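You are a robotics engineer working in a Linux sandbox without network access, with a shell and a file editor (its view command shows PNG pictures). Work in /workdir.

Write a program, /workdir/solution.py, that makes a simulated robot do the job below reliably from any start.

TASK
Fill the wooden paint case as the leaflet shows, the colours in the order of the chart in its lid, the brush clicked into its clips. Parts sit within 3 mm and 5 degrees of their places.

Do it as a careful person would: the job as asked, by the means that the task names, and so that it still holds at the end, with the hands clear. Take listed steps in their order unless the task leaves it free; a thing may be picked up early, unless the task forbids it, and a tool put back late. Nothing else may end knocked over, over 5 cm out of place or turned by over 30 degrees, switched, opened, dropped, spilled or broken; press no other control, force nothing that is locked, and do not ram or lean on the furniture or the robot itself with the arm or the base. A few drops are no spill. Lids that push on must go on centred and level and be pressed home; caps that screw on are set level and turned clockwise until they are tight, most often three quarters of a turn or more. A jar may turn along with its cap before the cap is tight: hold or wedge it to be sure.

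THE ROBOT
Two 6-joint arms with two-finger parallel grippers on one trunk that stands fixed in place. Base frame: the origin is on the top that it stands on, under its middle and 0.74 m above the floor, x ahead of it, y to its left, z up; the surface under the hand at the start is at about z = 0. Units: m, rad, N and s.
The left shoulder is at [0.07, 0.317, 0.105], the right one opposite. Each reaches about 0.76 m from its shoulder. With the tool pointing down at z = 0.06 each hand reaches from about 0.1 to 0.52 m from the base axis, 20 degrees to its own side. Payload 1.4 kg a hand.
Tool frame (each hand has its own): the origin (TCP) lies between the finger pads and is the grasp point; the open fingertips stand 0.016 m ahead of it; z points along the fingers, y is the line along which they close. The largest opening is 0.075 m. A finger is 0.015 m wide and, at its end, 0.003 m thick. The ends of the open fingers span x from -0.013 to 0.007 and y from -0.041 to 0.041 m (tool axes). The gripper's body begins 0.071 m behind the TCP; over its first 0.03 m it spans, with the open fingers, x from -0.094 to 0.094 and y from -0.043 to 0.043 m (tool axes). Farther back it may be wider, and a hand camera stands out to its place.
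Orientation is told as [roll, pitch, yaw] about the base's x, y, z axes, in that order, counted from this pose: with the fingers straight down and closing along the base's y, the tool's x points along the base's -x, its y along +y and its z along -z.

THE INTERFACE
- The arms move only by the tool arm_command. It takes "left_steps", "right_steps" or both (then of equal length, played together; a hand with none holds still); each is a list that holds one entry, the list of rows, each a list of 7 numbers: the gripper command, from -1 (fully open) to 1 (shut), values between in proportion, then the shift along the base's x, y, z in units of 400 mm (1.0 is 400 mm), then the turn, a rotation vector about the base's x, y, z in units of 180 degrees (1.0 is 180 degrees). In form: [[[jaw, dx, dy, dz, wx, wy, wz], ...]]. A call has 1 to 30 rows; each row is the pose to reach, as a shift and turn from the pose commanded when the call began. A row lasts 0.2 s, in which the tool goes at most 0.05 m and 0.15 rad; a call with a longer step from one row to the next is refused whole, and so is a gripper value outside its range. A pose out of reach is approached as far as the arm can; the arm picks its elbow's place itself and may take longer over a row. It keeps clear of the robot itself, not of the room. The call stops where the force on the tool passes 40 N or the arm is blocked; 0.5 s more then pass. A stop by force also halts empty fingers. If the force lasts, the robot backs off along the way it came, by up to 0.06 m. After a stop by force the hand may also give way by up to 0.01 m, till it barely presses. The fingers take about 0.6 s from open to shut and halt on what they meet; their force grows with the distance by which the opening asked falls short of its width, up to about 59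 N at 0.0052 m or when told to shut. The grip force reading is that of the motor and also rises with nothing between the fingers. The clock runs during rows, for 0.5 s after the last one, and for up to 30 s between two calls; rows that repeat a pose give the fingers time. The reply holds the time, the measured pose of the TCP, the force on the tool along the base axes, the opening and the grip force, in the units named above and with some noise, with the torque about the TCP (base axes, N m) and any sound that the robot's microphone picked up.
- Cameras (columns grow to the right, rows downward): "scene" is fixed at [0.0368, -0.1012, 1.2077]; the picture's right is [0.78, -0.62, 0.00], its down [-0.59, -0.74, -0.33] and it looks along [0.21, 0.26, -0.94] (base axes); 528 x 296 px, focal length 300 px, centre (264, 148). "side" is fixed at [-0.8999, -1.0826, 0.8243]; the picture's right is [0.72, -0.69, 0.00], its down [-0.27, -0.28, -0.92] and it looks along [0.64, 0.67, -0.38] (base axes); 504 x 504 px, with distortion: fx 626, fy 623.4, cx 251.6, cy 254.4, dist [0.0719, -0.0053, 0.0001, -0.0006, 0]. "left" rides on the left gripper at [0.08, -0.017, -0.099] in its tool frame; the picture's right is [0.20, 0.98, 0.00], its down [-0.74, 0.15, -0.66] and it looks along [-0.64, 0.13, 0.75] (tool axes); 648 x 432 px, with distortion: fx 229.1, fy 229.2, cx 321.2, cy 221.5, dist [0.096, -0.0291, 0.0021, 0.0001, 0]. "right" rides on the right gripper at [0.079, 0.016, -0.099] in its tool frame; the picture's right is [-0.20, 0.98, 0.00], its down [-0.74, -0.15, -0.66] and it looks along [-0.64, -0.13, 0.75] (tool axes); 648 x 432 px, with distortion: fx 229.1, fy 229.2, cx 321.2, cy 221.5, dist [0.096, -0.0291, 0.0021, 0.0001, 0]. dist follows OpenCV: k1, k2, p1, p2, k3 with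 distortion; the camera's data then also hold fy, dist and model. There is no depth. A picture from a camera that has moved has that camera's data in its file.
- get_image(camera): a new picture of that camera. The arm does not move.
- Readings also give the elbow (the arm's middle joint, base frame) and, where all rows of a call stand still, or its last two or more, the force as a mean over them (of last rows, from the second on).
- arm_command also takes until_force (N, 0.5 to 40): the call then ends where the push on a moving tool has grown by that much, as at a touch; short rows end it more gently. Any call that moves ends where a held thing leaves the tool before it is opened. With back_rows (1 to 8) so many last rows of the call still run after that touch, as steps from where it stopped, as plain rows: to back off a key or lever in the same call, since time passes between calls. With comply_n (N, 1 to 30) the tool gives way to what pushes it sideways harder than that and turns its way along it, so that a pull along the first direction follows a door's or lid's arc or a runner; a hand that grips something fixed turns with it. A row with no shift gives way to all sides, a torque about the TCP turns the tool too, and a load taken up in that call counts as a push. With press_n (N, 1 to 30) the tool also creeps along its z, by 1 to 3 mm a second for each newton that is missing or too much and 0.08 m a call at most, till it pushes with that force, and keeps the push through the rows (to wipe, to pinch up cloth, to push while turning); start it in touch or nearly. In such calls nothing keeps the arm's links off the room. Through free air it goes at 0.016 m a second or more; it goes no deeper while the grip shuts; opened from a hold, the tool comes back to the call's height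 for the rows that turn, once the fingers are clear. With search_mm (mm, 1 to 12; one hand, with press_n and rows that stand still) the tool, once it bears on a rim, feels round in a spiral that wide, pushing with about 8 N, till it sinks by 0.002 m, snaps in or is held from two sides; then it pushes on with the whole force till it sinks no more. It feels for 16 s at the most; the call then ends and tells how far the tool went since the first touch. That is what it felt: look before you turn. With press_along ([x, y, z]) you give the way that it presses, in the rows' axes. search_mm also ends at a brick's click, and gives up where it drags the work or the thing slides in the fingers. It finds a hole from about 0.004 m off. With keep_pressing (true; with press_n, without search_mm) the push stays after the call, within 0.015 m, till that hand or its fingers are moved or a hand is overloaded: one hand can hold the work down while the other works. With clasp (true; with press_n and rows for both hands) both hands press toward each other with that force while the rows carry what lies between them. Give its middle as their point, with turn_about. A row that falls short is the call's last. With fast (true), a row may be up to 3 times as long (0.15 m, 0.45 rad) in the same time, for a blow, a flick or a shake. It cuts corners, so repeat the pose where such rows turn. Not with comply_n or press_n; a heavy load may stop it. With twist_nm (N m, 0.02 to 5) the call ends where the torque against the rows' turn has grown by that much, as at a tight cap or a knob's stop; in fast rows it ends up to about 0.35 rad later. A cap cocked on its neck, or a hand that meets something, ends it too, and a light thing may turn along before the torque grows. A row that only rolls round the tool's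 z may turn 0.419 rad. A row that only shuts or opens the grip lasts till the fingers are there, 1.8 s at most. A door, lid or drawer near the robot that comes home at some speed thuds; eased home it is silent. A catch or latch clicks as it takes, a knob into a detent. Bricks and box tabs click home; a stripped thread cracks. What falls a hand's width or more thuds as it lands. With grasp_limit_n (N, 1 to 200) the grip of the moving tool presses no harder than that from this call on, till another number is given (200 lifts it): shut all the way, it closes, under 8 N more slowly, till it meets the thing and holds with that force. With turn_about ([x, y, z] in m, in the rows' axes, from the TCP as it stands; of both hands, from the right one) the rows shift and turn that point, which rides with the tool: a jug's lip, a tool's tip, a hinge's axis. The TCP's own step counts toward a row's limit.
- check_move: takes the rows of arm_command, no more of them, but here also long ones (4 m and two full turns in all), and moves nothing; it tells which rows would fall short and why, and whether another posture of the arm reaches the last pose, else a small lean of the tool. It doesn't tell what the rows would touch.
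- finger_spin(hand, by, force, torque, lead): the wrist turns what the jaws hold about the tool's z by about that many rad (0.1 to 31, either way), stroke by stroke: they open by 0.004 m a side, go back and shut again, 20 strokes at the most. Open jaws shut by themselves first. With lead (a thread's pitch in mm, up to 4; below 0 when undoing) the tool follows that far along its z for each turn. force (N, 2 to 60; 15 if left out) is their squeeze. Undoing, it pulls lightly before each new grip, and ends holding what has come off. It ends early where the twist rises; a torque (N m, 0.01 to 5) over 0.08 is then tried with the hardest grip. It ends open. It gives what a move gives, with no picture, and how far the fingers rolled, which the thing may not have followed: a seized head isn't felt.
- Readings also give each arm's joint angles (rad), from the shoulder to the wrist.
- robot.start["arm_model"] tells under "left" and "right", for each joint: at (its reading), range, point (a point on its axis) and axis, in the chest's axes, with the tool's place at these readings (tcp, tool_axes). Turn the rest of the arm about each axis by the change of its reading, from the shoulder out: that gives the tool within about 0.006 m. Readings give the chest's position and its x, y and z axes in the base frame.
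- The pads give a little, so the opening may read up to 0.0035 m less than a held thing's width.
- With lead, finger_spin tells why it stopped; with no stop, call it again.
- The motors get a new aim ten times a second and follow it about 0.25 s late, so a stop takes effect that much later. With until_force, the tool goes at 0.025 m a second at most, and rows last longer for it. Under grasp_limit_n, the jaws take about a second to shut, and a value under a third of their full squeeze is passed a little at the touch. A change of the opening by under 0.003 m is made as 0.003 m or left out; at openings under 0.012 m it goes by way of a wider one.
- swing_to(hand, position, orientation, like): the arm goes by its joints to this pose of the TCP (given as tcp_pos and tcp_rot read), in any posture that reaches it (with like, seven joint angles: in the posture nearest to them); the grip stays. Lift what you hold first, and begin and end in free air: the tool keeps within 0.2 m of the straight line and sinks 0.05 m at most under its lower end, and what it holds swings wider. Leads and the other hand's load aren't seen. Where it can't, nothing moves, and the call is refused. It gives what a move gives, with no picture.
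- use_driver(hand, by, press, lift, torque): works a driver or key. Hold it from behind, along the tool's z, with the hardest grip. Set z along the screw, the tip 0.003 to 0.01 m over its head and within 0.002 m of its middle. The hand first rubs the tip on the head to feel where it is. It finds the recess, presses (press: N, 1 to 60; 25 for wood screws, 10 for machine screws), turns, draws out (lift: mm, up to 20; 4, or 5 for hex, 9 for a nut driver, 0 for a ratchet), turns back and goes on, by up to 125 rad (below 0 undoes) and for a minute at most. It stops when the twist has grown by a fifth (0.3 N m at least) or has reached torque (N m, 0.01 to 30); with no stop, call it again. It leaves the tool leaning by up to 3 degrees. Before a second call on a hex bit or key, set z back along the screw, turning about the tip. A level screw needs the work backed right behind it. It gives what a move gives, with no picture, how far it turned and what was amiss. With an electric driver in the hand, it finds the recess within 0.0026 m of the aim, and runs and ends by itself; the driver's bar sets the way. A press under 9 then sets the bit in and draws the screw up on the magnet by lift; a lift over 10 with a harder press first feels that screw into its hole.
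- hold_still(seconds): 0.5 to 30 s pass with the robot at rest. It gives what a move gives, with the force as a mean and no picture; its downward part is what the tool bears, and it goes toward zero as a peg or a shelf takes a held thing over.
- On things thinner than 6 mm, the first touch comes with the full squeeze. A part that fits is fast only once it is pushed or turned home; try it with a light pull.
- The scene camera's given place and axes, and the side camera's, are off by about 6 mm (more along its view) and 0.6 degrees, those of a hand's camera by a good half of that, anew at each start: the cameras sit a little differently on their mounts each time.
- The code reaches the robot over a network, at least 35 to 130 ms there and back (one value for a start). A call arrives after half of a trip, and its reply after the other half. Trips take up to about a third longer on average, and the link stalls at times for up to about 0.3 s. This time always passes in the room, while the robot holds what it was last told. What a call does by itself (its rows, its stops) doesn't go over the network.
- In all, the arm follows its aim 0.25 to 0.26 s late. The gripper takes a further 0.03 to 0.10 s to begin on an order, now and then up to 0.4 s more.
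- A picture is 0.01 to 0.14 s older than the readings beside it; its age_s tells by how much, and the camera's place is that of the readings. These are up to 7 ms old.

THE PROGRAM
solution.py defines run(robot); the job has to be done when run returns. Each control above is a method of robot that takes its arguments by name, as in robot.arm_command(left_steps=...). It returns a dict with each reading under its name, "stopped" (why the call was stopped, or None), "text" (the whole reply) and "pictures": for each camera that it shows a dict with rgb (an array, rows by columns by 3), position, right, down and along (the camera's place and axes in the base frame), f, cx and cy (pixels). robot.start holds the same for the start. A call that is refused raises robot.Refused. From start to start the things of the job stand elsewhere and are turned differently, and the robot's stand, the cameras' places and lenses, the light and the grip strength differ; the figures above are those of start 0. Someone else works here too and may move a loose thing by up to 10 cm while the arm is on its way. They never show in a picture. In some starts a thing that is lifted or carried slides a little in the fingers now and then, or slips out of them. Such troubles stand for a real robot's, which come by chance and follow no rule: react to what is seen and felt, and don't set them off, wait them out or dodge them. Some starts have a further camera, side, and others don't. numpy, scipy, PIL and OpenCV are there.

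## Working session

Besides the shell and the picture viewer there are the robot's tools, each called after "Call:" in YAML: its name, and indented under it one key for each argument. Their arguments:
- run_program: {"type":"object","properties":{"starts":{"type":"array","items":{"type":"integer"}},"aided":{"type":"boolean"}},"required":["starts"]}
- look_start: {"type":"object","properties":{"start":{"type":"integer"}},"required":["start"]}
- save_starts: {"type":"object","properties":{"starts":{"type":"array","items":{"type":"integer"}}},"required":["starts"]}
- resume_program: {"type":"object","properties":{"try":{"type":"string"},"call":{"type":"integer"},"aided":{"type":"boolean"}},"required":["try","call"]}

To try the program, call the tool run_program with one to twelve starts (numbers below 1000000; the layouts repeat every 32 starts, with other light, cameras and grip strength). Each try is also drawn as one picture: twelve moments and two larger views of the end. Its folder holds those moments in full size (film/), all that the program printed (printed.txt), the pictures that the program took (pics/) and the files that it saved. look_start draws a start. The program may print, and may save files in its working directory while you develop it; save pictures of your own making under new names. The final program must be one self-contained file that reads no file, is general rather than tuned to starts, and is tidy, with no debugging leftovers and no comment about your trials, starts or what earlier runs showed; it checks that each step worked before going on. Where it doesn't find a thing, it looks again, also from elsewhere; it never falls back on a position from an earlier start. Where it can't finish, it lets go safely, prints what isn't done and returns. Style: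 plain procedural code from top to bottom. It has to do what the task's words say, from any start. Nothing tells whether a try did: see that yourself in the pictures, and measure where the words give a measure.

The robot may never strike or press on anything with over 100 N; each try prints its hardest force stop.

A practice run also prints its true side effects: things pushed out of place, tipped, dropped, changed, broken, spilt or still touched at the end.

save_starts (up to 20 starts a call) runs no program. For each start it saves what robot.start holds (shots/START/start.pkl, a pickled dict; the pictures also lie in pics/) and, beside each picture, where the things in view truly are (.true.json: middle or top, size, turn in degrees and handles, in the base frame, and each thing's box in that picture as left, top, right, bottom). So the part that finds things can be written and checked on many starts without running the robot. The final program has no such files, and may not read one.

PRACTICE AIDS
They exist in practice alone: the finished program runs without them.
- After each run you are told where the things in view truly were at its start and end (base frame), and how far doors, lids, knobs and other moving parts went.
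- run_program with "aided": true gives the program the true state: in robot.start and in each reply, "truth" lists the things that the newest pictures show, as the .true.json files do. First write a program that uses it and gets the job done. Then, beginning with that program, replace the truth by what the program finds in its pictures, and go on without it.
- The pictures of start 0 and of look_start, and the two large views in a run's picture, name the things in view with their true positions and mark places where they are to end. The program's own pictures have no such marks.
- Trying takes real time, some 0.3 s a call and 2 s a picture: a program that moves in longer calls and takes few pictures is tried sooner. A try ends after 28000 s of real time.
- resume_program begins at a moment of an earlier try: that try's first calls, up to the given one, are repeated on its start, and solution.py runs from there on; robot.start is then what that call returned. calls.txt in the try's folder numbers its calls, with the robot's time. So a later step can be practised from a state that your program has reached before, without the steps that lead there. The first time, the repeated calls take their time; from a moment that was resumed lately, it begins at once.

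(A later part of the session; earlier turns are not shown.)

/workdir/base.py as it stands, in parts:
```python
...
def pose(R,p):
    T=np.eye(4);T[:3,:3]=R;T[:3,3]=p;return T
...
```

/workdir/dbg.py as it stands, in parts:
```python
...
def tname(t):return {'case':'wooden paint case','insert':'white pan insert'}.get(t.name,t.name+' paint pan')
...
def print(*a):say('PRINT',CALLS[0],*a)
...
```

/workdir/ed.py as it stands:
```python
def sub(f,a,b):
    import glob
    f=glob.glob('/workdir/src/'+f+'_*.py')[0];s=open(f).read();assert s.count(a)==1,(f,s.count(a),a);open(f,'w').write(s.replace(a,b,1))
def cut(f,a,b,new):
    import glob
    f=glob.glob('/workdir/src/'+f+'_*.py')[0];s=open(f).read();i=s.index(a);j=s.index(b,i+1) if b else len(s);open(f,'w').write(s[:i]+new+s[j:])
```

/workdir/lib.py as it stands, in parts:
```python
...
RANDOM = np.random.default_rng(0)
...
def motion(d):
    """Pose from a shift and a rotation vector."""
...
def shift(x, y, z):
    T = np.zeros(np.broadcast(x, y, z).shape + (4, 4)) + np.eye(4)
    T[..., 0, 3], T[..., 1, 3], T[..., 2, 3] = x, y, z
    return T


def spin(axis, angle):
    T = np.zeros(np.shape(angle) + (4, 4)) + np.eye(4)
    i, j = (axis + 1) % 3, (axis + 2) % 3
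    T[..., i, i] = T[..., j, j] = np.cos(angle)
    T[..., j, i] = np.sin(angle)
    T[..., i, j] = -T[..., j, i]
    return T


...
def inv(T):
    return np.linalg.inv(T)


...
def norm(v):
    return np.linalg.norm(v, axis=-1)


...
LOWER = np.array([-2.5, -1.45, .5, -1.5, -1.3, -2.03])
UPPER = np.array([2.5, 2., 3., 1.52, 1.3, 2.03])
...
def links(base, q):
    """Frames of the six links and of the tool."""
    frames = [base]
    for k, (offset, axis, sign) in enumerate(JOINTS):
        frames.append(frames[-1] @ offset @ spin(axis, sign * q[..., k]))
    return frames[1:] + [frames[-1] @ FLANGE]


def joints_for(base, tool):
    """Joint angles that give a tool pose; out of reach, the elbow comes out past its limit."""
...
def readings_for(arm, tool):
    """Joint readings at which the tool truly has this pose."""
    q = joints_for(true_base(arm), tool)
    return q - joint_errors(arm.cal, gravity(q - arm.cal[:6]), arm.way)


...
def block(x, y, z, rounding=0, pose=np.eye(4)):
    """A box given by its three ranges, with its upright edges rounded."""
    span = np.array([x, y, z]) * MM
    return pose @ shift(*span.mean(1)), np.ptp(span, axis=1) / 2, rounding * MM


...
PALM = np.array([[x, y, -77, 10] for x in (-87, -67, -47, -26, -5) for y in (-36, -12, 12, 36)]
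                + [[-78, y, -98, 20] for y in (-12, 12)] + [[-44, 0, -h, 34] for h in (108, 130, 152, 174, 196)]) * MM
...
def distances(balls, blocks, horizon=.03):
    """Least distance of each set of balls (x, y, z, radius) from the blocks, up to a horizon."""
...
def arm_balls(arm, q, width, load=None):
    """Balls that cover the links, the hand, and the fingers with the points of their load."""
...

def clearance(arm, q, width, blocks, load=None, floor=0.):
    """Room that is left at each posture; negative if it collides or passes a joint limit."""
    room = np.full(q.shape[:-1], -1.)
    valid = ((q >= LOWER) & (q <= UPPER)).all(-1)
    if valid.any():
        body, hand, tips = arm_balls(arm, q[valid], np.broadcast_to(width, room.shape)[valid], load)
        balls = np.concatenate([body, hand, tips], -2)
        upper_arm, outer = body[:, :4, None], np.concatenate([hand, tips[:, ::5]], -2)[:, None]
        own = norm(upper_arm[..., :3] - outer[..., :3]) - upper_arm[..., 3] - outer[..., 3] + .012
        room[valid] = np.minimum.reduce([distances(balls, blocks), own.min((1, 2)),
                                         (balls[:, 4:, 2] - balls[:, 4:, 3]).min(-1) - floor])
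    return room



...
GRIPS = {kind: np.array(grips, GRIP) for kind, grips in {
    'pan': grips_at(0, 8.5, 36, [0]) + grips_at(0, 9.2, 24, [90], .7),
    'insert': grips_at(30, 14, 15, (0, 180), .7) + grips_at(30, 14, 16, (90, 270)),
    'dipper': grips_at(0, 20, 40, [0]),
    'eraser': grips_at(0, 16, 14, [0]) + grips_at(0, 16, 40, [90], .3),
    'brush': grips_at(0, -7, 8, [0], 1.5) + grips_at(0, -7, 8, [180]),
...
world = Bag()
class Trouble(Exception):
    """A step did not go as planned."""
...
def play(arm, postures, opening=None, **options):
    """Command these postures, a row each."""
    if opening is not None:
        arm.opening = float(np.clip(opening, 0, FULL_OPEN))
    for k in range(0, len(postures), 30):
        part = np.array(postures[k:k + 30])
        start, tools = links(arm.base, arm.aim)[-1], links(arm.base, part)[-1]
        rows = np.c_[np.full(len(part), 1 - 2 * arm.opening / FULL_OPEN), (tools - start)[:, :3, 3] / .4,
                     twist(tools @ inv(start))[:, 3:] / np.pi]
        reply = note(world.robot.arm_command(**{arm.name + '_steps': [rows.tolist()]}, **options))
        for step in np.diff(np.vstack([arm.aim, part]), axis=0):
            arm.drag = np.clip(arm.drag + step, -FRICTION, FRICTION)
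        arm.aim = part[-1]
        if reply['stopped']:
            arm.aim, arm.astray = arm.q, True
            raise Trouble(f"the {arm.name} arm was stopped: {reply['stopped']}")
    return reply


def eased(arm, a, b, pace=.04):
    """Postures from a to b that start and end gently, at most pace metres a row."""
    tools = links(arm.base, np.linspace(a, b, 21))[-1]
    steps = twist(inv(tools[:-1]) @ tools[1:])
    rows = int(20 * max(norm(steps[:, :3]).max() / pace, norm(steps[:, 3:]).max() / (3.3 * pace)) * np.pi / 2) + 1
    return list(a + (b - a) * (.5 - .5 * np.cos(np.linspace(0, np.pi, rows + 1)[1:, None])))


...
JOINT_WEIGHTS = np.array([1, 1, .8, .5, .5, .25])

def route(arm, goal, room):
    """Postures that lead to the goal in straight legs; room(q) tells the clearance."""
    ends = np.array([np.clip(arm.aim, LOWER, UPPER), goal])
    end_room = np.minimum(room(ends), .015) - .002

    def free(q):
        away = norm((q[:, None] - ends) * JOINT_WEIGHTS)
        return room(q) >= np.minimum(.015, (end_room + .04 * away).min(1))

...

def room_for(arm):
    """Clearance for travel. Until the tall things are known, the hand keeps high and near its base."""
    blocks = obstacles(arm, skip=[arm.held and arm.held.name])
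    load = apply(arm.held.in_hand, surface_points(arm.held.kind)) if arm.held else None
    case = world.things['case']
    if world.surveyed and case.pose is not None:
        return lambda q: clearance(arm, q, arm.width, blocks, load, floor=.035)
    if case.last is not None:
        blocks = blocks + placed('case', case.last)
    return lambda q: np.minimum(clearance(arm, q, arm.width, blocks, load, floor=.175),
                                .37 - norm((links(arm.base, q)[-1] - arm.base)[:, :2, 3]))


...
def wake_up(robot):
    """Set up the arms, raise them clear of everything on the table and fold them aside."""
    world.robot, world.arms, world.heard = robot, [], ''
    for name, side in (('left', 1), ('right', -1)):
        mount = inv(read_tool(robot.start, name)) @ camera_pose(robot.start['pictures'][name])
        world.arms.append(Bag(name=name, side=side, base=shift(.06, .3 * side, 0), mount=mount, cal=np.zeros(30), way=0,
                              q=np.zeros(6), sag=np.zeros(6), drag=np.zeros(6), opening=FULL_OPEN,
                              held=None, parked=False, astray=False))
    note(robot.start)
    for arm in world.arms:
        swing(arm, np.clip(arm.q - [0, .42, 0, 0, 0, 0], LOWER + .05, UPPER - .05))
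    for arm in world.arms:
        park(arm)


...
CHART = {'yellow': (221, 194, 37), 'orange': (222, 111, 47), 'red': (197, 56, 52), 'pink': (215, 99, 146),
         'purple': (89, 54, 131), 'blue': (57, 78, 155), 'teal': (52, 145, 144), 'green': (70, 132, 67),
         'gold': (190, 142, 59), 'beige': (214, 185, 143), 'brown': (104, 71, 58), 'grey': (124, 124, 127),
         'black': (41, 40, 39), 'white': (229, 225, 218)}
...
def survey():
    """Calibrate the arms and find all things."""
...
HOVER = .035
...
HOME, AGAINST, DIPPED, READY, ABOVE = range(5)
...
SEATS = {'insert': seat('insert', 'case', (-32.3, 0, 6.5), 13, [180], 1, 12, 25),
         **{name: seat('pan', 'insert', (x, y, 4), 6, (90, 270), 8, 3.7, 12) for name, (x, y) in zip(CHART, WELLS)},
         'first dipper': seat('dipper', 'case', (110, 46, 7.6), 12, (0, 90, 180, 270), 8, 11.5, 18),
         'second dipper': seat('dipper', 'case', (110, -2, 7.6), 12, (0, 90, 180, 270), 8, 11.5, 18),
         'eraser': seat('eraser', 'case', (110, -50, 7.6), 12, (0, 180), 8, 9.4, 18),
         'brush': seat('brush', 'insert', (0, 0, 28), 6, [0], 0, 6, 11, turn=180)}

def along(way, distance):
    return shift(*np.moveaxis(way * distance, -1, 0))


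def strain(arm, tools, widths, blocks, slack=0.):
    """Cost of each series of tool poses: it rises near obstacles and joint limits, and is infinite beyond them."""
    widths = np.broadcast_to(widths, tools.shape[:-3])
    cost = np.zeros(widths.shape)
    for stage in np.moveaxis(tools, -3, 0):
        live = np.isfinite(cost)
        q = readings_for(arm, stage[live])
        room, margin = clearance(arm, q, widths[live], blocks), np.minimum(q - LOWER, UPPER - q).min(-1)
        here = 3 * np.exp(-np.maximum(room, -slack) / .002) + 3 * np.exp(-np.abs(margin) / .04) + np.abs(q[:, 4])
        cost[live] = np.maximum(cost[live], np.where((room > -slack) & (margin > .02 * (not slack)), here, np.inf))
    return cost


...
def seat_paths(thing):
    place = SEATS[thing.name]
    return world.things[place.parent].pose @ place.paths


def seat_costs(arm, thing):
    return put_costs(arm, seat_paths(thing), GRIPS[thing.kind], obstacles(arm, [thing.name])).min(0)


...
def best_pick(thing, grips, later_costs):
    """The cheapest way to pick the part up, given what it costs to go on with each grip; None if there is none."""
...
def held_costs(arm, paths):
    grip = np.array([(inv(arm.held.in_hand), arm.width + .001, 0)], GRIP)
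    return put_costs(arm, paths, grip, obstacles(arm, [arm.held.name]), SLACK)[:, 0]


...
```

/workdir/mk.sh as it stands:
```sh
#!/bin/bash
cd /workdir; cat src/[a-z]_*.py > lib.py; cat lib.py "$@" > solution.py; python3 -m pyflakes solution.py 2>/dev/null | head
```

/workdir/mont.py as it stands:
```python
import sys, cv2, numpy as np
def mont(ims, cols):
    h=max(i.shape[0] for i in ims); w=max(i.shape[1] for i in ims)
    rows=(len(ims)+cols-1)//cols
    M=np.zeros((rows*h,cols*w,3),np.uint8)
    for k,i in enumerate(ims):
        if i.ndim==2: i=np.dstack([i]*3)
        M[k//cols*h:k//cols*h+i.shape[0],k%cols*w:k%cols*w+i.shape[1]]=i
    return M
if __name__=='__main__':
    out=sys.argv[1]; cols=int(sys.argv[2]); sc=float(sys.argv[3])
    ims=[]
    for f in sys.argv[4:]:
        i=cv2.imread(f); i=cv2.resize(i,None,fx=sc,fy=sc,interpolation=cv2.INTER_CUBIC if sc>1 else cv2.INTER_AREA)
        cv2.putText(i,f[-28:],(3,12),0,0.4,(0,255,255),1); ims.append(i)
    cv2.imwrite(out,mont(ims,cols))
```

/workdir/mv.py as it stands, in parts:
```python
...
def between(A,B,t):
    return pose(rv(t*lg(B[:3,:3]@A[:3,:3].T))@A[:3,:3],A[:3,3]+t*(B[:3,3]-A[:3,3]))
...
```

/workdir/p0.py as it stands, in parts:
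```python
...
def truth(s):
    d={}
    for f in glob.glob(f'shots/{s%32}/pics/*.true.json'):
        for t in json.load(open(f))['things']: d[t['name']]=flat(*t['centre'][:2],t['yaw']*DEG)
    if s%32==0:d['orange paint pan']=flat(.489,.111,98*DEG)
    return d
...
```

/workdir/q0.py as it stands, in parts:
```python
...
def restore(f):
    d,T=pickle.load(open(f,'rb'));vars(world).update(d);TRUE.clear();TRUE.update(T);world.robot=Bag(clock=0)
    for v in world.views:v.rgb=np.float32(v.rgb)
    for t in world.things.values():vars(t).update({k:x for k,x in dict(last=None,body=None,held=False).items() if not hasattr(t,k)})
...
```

View /workdir/v/a.png

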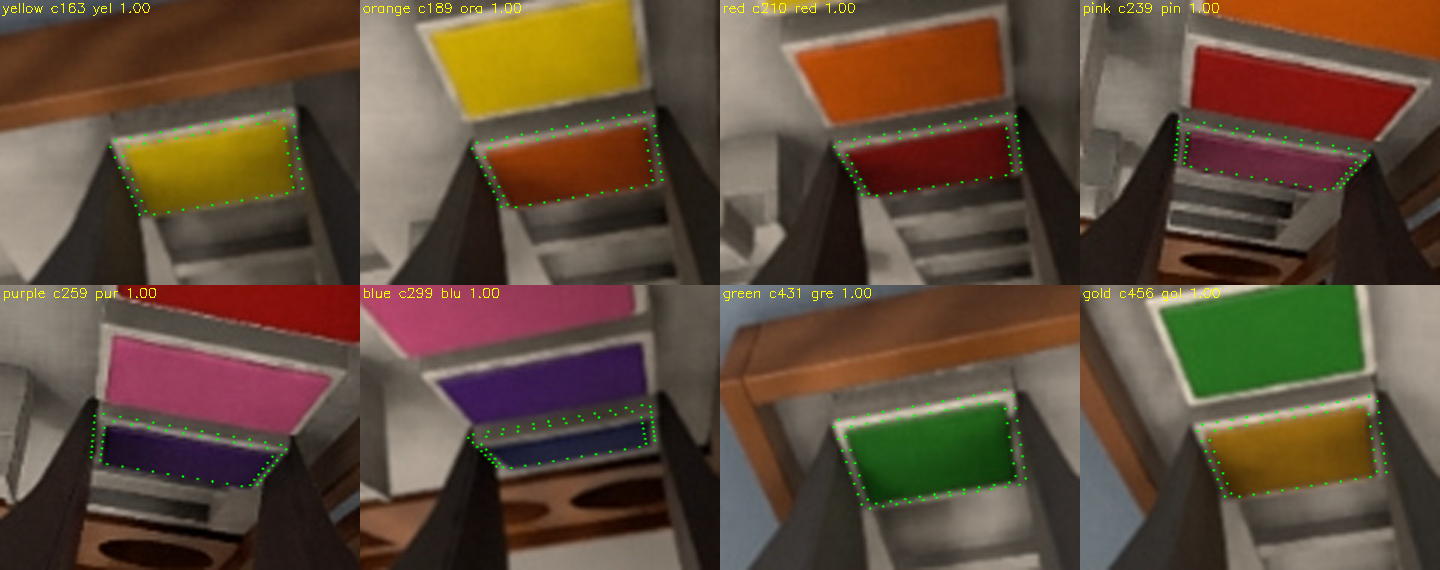

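```bash
cd /workdir; cat p0.py | cut -c1-260; cat q8.py | cut -c1-260; ls runs
```

```text
from lib import *
import lib,pickle,json,glob,time
from mont import mont
np.set_printoptions(precision=2,suppress=True,linewidth=170)
COL='yellow orange red pink purple blue teal green gold beige brown grey black white'.split()
def truth(s):
    d={}
    for f in glob.glob(f'shots/{s%32}/pics/*.true.json'):
        for t in json.load(open(f))['things']: d[t['name']]=flat(*t['centre'][:2],t['yaw']*DEG)
    if s%32==0:d['orange paint pan']=flat(.489,.111,98*DEG)
    return d
def setup(st):
    world.arms=[];world.views=[];world.sightings=[];world.leniency=3e4
    for name,side in(('left',1),('right',-1)):
        mount=inv(read_tool(st,name))@camera_pose(st['pictures'][name])
        world.arms.append(Bag(name=name,side=side,base=shift(.06,.3*side,0),mount=mount,cal=np.zeros(30),way=0,q=np.zeros(6),width=.075,held=None))
def loadlog(f):
    st,log,r=pickle.load(open(f,'rb'));setup(st);V=[]
    for h,p,way,aim,q,tr in log:
        a=world.arms[h=='right'];a.way=way;V.append(as_view(p,a))
    return st,V
def u8(a):return np.ascontiguousarray(a[...,::-1].clip(0,255).astype(np.uint8))
def tablecol(v):
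    L=np.log(v.rgb[::4,::4]+5);m=(L[...,2]-L[...,0]>.08)&(np.abs(L[...,1]-(L[...,0]+L[...,2])/2)<.1)&(L[...,1]>4.1)&(v.mask[::4,::4]>0)
    return np.median(v.rgb[::4,::4][m],0),m.mean()
def loadcal(s):
    st,V=loadlog(f'runs/007_start{s}/log.pkl');c=pickle.load(open(f'runs/007_start{s}/cal.pkl','rb'))
    for a,x in zip(world.arms,c[-1]):a.cal=x
    for v,(p,sl) in zip(V,c):v.pose=p;v.slip=sl;v.mask=open_area(v)
    return st,V,{k:c[-2]@T for k,T in truth(s).items()}
from q0 import *
restore('runs/016_start1/end.pkl')
JL=pickle.load(open('runs/016_start1/joints.pkl','rb'))
for c,n,aim,q,f,tq,w in JL:
    if any(a<=c<=b for a,b in [(144,149),(175,177),(235,236),(325,329),(398,399),(590,591),(771,772),(893,898),(1029,1030),(1403,1408),(1795,1796),(2070,2075)]):
        a=world.arms[n=='right'];T=true_tool(a,q);print(c,n,np.round(q,2).tolist(),np.round(aim-q,2).tolist(),T[:3,3]*1e3,'lean',round(np.arccos(-T[2,2])/DEG),w)
for k in TRUE.values():print(k['name'][:12],k['centre'],k['tilt'],end='; ')
003_start25
004_start2
005_start19
006_start19
007_start0
007_start13
007_start24
007_start29
007_start31
007_start9
008_start0
009_start0
009_start19
009_start9
010_start19
011_start19
012_start19
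013_start19
014_start19
015_start19
016_start1
016_start13
016_start19
016_start2
017_start1
```

```bash
cd /workdir; python3 - <<'E'
from ed import *
# own keep-out, chunked clearance
cut('b','def clearance(',None,'''BASES = [block((12, 108), (y - 118, y + 118), (0, 64)) for y in (-300, 300)]


def own_room(arm, body, hand, tips):
    """How far the hand is from where the robot refuses to move it: near its bases, its shoulder and its upper arm."""
    outer = np.concatenate([hand, tips[:, ::5]], -2)
    room = distances(outer, BASES, .06)
    outer[:, len(PALM):hand.shape[1], 3] -= .016
    shoulder = norm(outer[..., :3] - arm.base[:3, 3] - [0, 0, .114]) - .081
    upper_arm = norm(outer[:, None, :, :3] - body[:, :4, None, :3]).min(1) - .06
    return np.minimum(room, (np.minimum(shoulder, upper_arm) - outer[..., 3]).min(1)) - arm.caution


def clearance(arm, q, width, blocks, load=None, floor=0.):
    """Room that is left at each posture; negative if it collides or passes a joint limit."""
    room, width = np.full(len(q), -1.), np.broadcast_to(width, len(q))
    valid = np.flatnonzero(((q >= LOWER) & (q <= UPPER)).all(-1))
    for k in range(0, len(valid), 500):
        part = valid[k:k + 500]
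        body, hand, tips = arm_balls(arm, q[part], width[part], load)
        balls = np.concatenate([body, hand, tips], -2)
        room[part] = np.minimum.reduce([distances(balls, blocks), own_room(arm, body, hand, tips),
                                        (balls[..., 2] - balls[..., 3]).min(-1) - floor])
    return room
''')
sub('d',"held=None, parked=False, astray=False))","held=None, parked=False, astray=False, caution=0.))")
sub('d',"""        if reply['stopped']:
            arm.aim, arm.astray = arm.q, True
            raise Trouble(f"the {arm.name} arm was stopped: {reply['stopped']}")
""","""        fell_short = 'out of reach' in reply['text']
        if reply['stopped'] or fell_short:
            arm.aim, arm.astray = arm.q, True
            arm.caution += .004 * ("robot's body" in reply['text'])
            if arm.held and 'left the tool' in str(reply['stopped']):
                arm.width = 0.
            raise Trouble(f"the {arm.name} arm {reply['stopped'] or 'fell short'}")
""")
E
./mk.sh; cat > r6.py <<'E'
from q0 import *
import sys
def layout(s):
    restore('runs/016_start13/survey.pkl');T=truth(s)
    for a in world.arms:a.cal=np.zeros(30);a.caution=0;a.width=.044;a.held=None
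    for t in world.things.values():
        t.fallen=False;t.failures=[]
        if t.kind!='leaflet':t.pose=T.get(tname(t))
    world.things['leaflet'].pose=None;world.table_reach=np.full(13,1.2);world.case_shift=np.zeros(3)
    I=world.things['insert'];I.pose=world.things['case'].pose@SEATS['insert'].home;I.done=True
if __name__=='__main__':
  bad=0;n=0;tt=0;none=[]
  for s in range(int(sys.argv[1]),32,2):
    layout(s)
    for name in CHART:
        t=world.things[name]
        if t.pose is None:continue
        p=best_pick(t,GRIPS['pan'],lambda arm,useful:seat_costs(arm,t)[useful])
        if p:
            a=p.arm;a.aim=np.array([1.1*a.side,-.42,1.72,1.45,0,0]);a.held=None
            q=readings_for(a,along(p.way,HOVER)@t.pose@p.hold);t0=time.time()
            r1=route(a,q,room_for(a));a.aim=q;t.in_hand=inv(p.hold);a.held=t;a.width=p.width
            k=held_costs(a,seat_paths(t)).argmin();g=readings_for(a,seat_paths(t)[k,ABOVE]@p.hold)
            r2=route(a,g,room_for(a));tt+=time.time()-t0;n+=2
            if r1 is None or r2 is None:bad+=1;print(s,name,r1 is None,r2 is None,q,g,room_for(a)(np.array([q,g]))*1e3)
            a.held=None
        else:none.append((s,name))
        t.pose=world.things['insert'].pose@SEATS[name].home;t.done=True
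  print(bad,n,tt/n,len(none),none)
E
(python3 r6.py 0 > v/o0.txt 2>&1 & python3 r6.py 1 > v/o1.txt 2>&1; wait); cat v/o0.txt v/o1.txt | cut -c1-900
```

```text
0 orange False True [-0.2  0.6  1.4  1.1  0.3 -2. ] [ 0.2 -0.   2.2  0.9  0.3 -1.4] [0. 8.]
0 blue False True [1.  0.7 1.1 1.2 0.1 0.5] [-0.6  0.1  1.9  0.9  0.   0.9] [0. 8.]
2 purple False True [ 0.1  0.   2.1  1.1 -0.  -1.6] [ 0.7  0.1  2.   1.  -0.1  1.1] [-0.  8.]
4 orange False True [-0.5 -0.2  2.2  0.9  0.4  1.2] [0.5 0.7 1.1 0.9 0.  0.4] [-0.  8.]
4 red False True [-0.9  0.1  1.9  0.9 -0.2 -0.8] [ 0.5  0.7  1.   1.1 -0.   0.4] [-0.  8.]
4 purple False True [ 0.3 -0.1  2.2  1.   0.3  1.4] [ 0.6  0.5  1.4  0.9 -0.   0.4] [-0.  8.]
4 white False True [-0.5  0.8  1.   1.4  0.  -0.2] [ 0.7  0.7  1.1  1.3 -0.1  0.6] [0. 8.]
6 purple False True [-0.8  0.4  1.6  1.1  0.1  1.5] [ 0.6  0.2  1.8  0.9 -0.  -0.9] [-0.  8.]
8 red False True [-0.9  0.3  1.8  1.1 -0.   0.7] [ 0.8  0.8  0.9  1.3  0.1 -0.6] [-0.  8.]
10 green False True [-0.1  0.5  1.6  1.1 -0.7 -1.5] [ 0.9  0.3  1.8  0.4 -0.3 -0.5] [-8.2  8. ]
12 yellow False True [ 0.9  0.1  1.9  1.1 -0.  -1.1] [-0.5  0.1  1.9  1.   0.1 -0.6] [-0.  8.]
12 pink False True [ 0.4  0.9  0.8  1.3 -0.  -0.1] [-0.4  0.3  1.7  1.   0.1 -0.5] [-0.  8.]
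12 blue False True [ 0.1  0.6  1.3  1.2 -0.   0.3] [-0.3  0.7  1.2  1.3  0.1 -0.4] [0. 8.]
12 gold False True [ 0.6  0.5  1.4  1.2 -0.   0.6] [-0.7  0.6  1.3  1.4 -0.1 -0.8] [0. 8.]
12 beige False True [ 0.7  0.   2.1  1.1 -0.   0.7] [-0.7  0.7  1.1  1.4 -0.1 -0.8] [-0.  8.]
14 teal False True [0.6 0.6 1.3 1.2 0.  0.7] [-0.8  0.6  1.2  1.2 -0.1  0.7] [-0.  8.]
18 orange False True [-0.1  0.3  1.8  0.8  0.   0.2] [0.8 0.3 1.8 0.8 0.3 0.7] [0. 8.]
18 purple False True [-0.1  0.7  1.2  1.2  0.   0. ] [ 0.7  0.1  1.9  0.9 -0.  -1. ] [0. 8.]
18 gold False True [-0.4  0.9  0.7  1.4  0.1  0.5] [-1.1  0.4  1.5  1.  -0.1  0.4] [-0.3  8. ]
18 beige False True [-0.1  0.8  1.   1.2 -0.1 -0.7] [-1.2  0.6  1.3  1.1 -0.1  0.4] [-0.  8.]
22 teal False True [ 0.6  0.5  1.5  1.2 -0.  -1. ] [-0.9  0.7  1.1  1.2 -0.1  0.7] [-0.  8.]
24 teal False True [ 0.2  0.9  0.8  0.8 -0.3 -0.4] [-0.3  0.4  1.6  0.7 -0.4 -0.7] [-0.  8.]
26 brown True True [-1.3  0.7  1.2  1.3  0.1 -1.7] [ 0.2  0.6  1.4  1.1  0.3 -1.8] [-0.3  8. ]
28 beige False True [-0.2  1.   0.6  1.5  0.1  0.9] [-0.7  0.3  1.7  1.2  0.  -0.7] [-0.3  8. ]
30 grey False True [0.5 0.4 1.6 1.  0.1 0.6] [-0.4  0.8  1.   1.2 -0.1  0.2] [0. 8.]
25 402 0.7326133719724209 23 [(0, 'pink'), (0, 'black'), (2, 'orange'), (2, 'red'), (4, 'pink'), (6, 'blue'), (8, 'teal'), (10, 'purple'), (12, 'teal'), (12, 'grey'), (14, 'pink'), (14, 'green'), (14, 'black'), (16, 'gold'), (20, 'teal'), (20, 'grey'), (22, 'orange'), (22, 'pink'), (24, 'pink'), (24, 'gold'), (24, 'grey'), (24, 'black'), (26, 'gold')]
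1 pink False True [ 0.6 -0.2  2.3  1.2 -0.1  0.5] [-0.5  0.3  1.9  1.  -0.4  1.6] [-1.4  8. ]
1 teal False True [1.  0.2 1.9 1.1 0.  0.6] [-0.3  0.8  0.9  1.4 -0.1  0.2] [-0.  8.]
1 gold False True [ 0.3  0.4  1.6  1.2 -0.   0.6] [-0.1  0.1  2.   1.1  0.1 -1.2] [0. 8.]
1 grey False True [ 1.2  0.7  1.1  1.3  0.  -0. ] [-0.4  0.5  1.4  1.2 -0.1  0. ] [0. 8.]
1 black False True [ 1.   0.6  1.3  1.3  0.  -0.5] [-0.4  0.6  1.2  1.3 -0.1  0. ] [-0.  8.]
3 red False True [ 0.1  0.5  1.6  1.  -0.8 -1.5] [1.  0.6 1.2 0.9 0.6 1. ] [-0.  8.]
5 grey False True [-0.5  0.9  0.7  1.3  0.1  0.5] [-1.1  0.6  1.3  1.  -0.   0.3] [-1.4  8. ]
7 blue False True [-0.3  0.8  0.9  1.3  0.2  1. ] [-0.6  0.1  1.9  0.8  0.2  1. ] [0. 8.]
7 teal False True [-0.1  0.9  0.8  1.1  0.2  0.5] [-0.6  0.1  1.9  0.8  0.3  1. ] [0. 8.]
9 orange False True [0.3 0.8 1.  0.8 0.2 0.3] [0.9 0.9 0.7 1.4 0.4 1.2] [0. 8.]
9 purple False True [-0.6  0.3  1.8  0.9 -0.1 -0.4] [ 0.7  0.6  1.3  1.1 -0.3 -0.5] [-0.  8.]
11 purple False True [-1.2  0.9  0.7  1.   0.   0. ] [-0.6  0.9  0.8  1.2 -0.4 -0.6] [-3.  8.]
17 yellow False True [ 1.   0.7  1.1  1.1 -0.3 -0.9] [-0.2 -0.5  2.4  1.1 -0.5 -1.3] [0. 8.]
17 pink False True [0.3 0.4 1.6 1.  0.2 0.7] [-0.2 -0.1  2.1  1.  -0.4 -1.3] [0. 8.]
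17 blue False True [ 0.7  0.5  1.4  1.2 -0.  -1.2] [-0.3  0.3  1.7  1.1 -0.1  0.2] [-0.  8.]
17 teal False True [ 0.8  0.4  1.6  1.1  0.  -0.3] [-0.3  0.4  1.6  1.1 -0.1  0.2] [0. 8.]
17 gold False True [ 1.2  0.5  1.4  1.2  0.  -1.3] [-0.5 -0.2  2.2  1.1 -0.1 -0. ] [-0.  8.]
17 grey False True [ 0.5  0.2  1.9  1.2 -0.1  0.5] [-0.5  0.4  1.6  1.4 -0.1 -0.1] [-1.4  8. ]
17 black False True [ 0.6  0.1  1.9  1.1  0.  -1.5] [-0.2  0.2  1.9  1.1  0.1 -1.3] [-0.  8.]
21 orange False True [-0.1  0.3  2.   0.1 -0.4 -0.3] [0.4 0.4 1.8 0.1 0.2 0.4] [-11.6   8. ]
21 green False True [-0.2  0.1  2.1  1.2 -0.8 -1.9] [0.5 0.6 1.5 0.3 0.3 0.4] [-0.  8.]
25 red False True [0.7 1.  0.8 0.7 0.1 0.1] [ 0.9  0.5  1.5  0.7 -0.5 -0.5] [0. 8.]
25 blue False True [-0.1  0.   2.   1.  -0.3 -1.1] [-0.9  0.2  1.8  0.9 -0.3 -0.9] [0. 8.]
25 brown False True [ 0.4  0.6  1.3  1.2 -0.   0.8] [ 1.2  0.8  1.   1.3  0.1 -0.4] [0. 8.]
25 black False True [0.5 0.3 1.8 1.1 0.  0.6] [-1.1  0.3  1.7  1.1 -0.1  0.4] [-0.  8.]
27 yellow False True [ 0.5  0.2  1.9  1.1  0.  -1.1] [-0.2  0.6  1.3  1.3 -0.1  0. ] [-0.  8.]
27 pink False True [ 0.6  0.6  1.2  1.2 -0.  -0.3] [-0.2  0.8  0.8  1.3 -0.1  0. ] [0. 8.]
31 blue False True [-0.4  1.   0.6  1.2  0.2  0.5] [-0.9  0.7  1.1  0.9 -0.4 -0.7] [0. 8.]
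28 390 0.7846266624255058 26 [(1, 'beige'), (3, 'teal'), (5, 'brown'), (5, 'white'), (7, 'red'), (7, 'black'), (9, 'beige'), (11, 'brown'), (13, 'teal'), (13, 'grey'), (13, 'black'), (15, 'green'), (15, 'white'), (17, 'green'), (19, 'teal'), (21, 'purple'), (21, 'beige'), (23, 'pink'), (23, 'teal'), (25, 'yellow'), (27, 'purple'), (27, 'blue'), (27, 'beige'), (29, 'teal'), (29, 'white'), (31, 'brown')]
```

```bash
cd /workdir; python3 - <<'E'
from ed import *
cut('d','def route(','def room_for(','''def waypoints(arm, ends, count):
    """Random postures: some with the tool drawn up or back from either end, the others raised anywhere in between."""
    tools = links(arm.base, ends)[-1][np.arange(count // 2) % 2]
    size, back = RANDOM.uniform(.01, .18, (len(tools), 1)), RANDOM.uniform(0, 1, (len(tools), 1))
    jolt = size * RANDOM.normal(size=(len(tools), 6)) * [.3, .3, .2, 1.5, 1.5, 2.5]
    drawn = joints_for(arm.base, along((1 - back) * [0, 0, 1] - back * tools[:, :3, 2], size) @ tools @ motion(jolt))
    share, spread = np.clip(RANDOM.uniform(-.7, 1.7, (count, 1)), 0, 1), RANDOM.uniform(.05, .9, (count, 1))
    raised = ends[0] + share * (ends[1] - ends[0])
    raised += spread * (RANDOM.normal(size=(count, 6)) * [.3, .3, .3, .3, .2, .5] + [0, -.8, 0, 0, 0, 0])
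    return np.clip(np.vstack([drawn, raised]), LOWER + .03, UPPER - .03)


def route(arm, goal, room):
    """Postures that lead to the goal in straight legs; room(q) tells the clearance. None if no way is found."""
    ends = np.array([np.clip(arm.aim, LOWER, UPPER), goal])
    end_room = np.minimum(room(ends), .015) - .002

    def lack(q):
        away = norm((q[:, None] - ends) * JOINT_WEIGHTS)
        return np.minimum(wanted, (end_room + .04 * away).min(1)) - room(q)

    for count, wanted in ((0, .015), (100, .015), (200, .011), (300, .007)):
        nodes = waypoints(arm, ends, count) if count else ends[:0]
        nodes = np.vstack([ends, nodes[lack(nodes) < 0]])
        spots = nodes * JOINT_WEIGHTS
        legs = spots - spots[:, None]
        cost, checked = norm(legs) ** 1.3 + .15, np.eye(len(nodes), dtype=bool)
        for _ in range(1 + count):
            length, before = dijkstra(cost, indices=1, return_predecessors=True)
            if np.isinf(length[0]):
                break
            path = [0]
            while path[-1] != 1:
                path.append(before[path[-1]])
            for i, j in zip(path, path[1:]):
                if not checked[i, j]:
                    q = np.linspace(nodes[i], nodes[j], 3 + int(norm(legs[i, j]) / .02))[1:-1]
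                    lacking = lack(q)
                    if lacking.max() > 0:
                        # Other legs that pass close by the same spot will be blocked as well.
                        to_spot = q[lacking.argmax()] * JOINT_WEIGHTS - spots[:, None]
                        share = np.clip((to_spot * legs).sum(2) / (norm(legs) ** 2 + 1e-9), 0, 1)
                        near = norm(to_spot - share[..., None] * legs) < .01 + 4 * min(lacking.max(), .04)
                        cost[near & ~checked] = np.inf
                        break
                    checked[i, j] = checked[j, i] = True
            else:
                return list(nodes[path[1:]])
    return None


''')
cut('i','def along(','def strain(','')
sub('a','def spin(','''def along(way, distance):
    return shift(*np.moveaxis(way * distance, -1, 0))


def spin(''')
s=open('r6.py').read().replace("if r1 is None or r2 is None:","LEN.append(r2 and sum(len(eased(a,x,y)) for x,y in zip([q]+r2,r2)) or 0)\n            if r1 is None or r2 is None:").replace("none=[]","none=[];LEN=[]").replace("len(none),none","np.percentile(LEN,[50,90,100])")
open('r6.py','w').write(s)
E
./mk.sh; (python3 r6.py 0 > v/o0.txt 2>&1 & python3 r6.py 1 > v/o1.txt 2>&1; wait); cat v/o0.txt v/o1.txt | cut -c1-300
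```

```text
26 brown True True [-1.3  0.7  1.2  1.3  0.1 -1.7] [ 0.2  0.6  1.4  1.1  0.3 -1.8] [-0.3  8. ]
1 402 0.10425438928366894 [24. 37. 55.]
0 390 0.1083858697842329 [22.  36.6 53. ]
```

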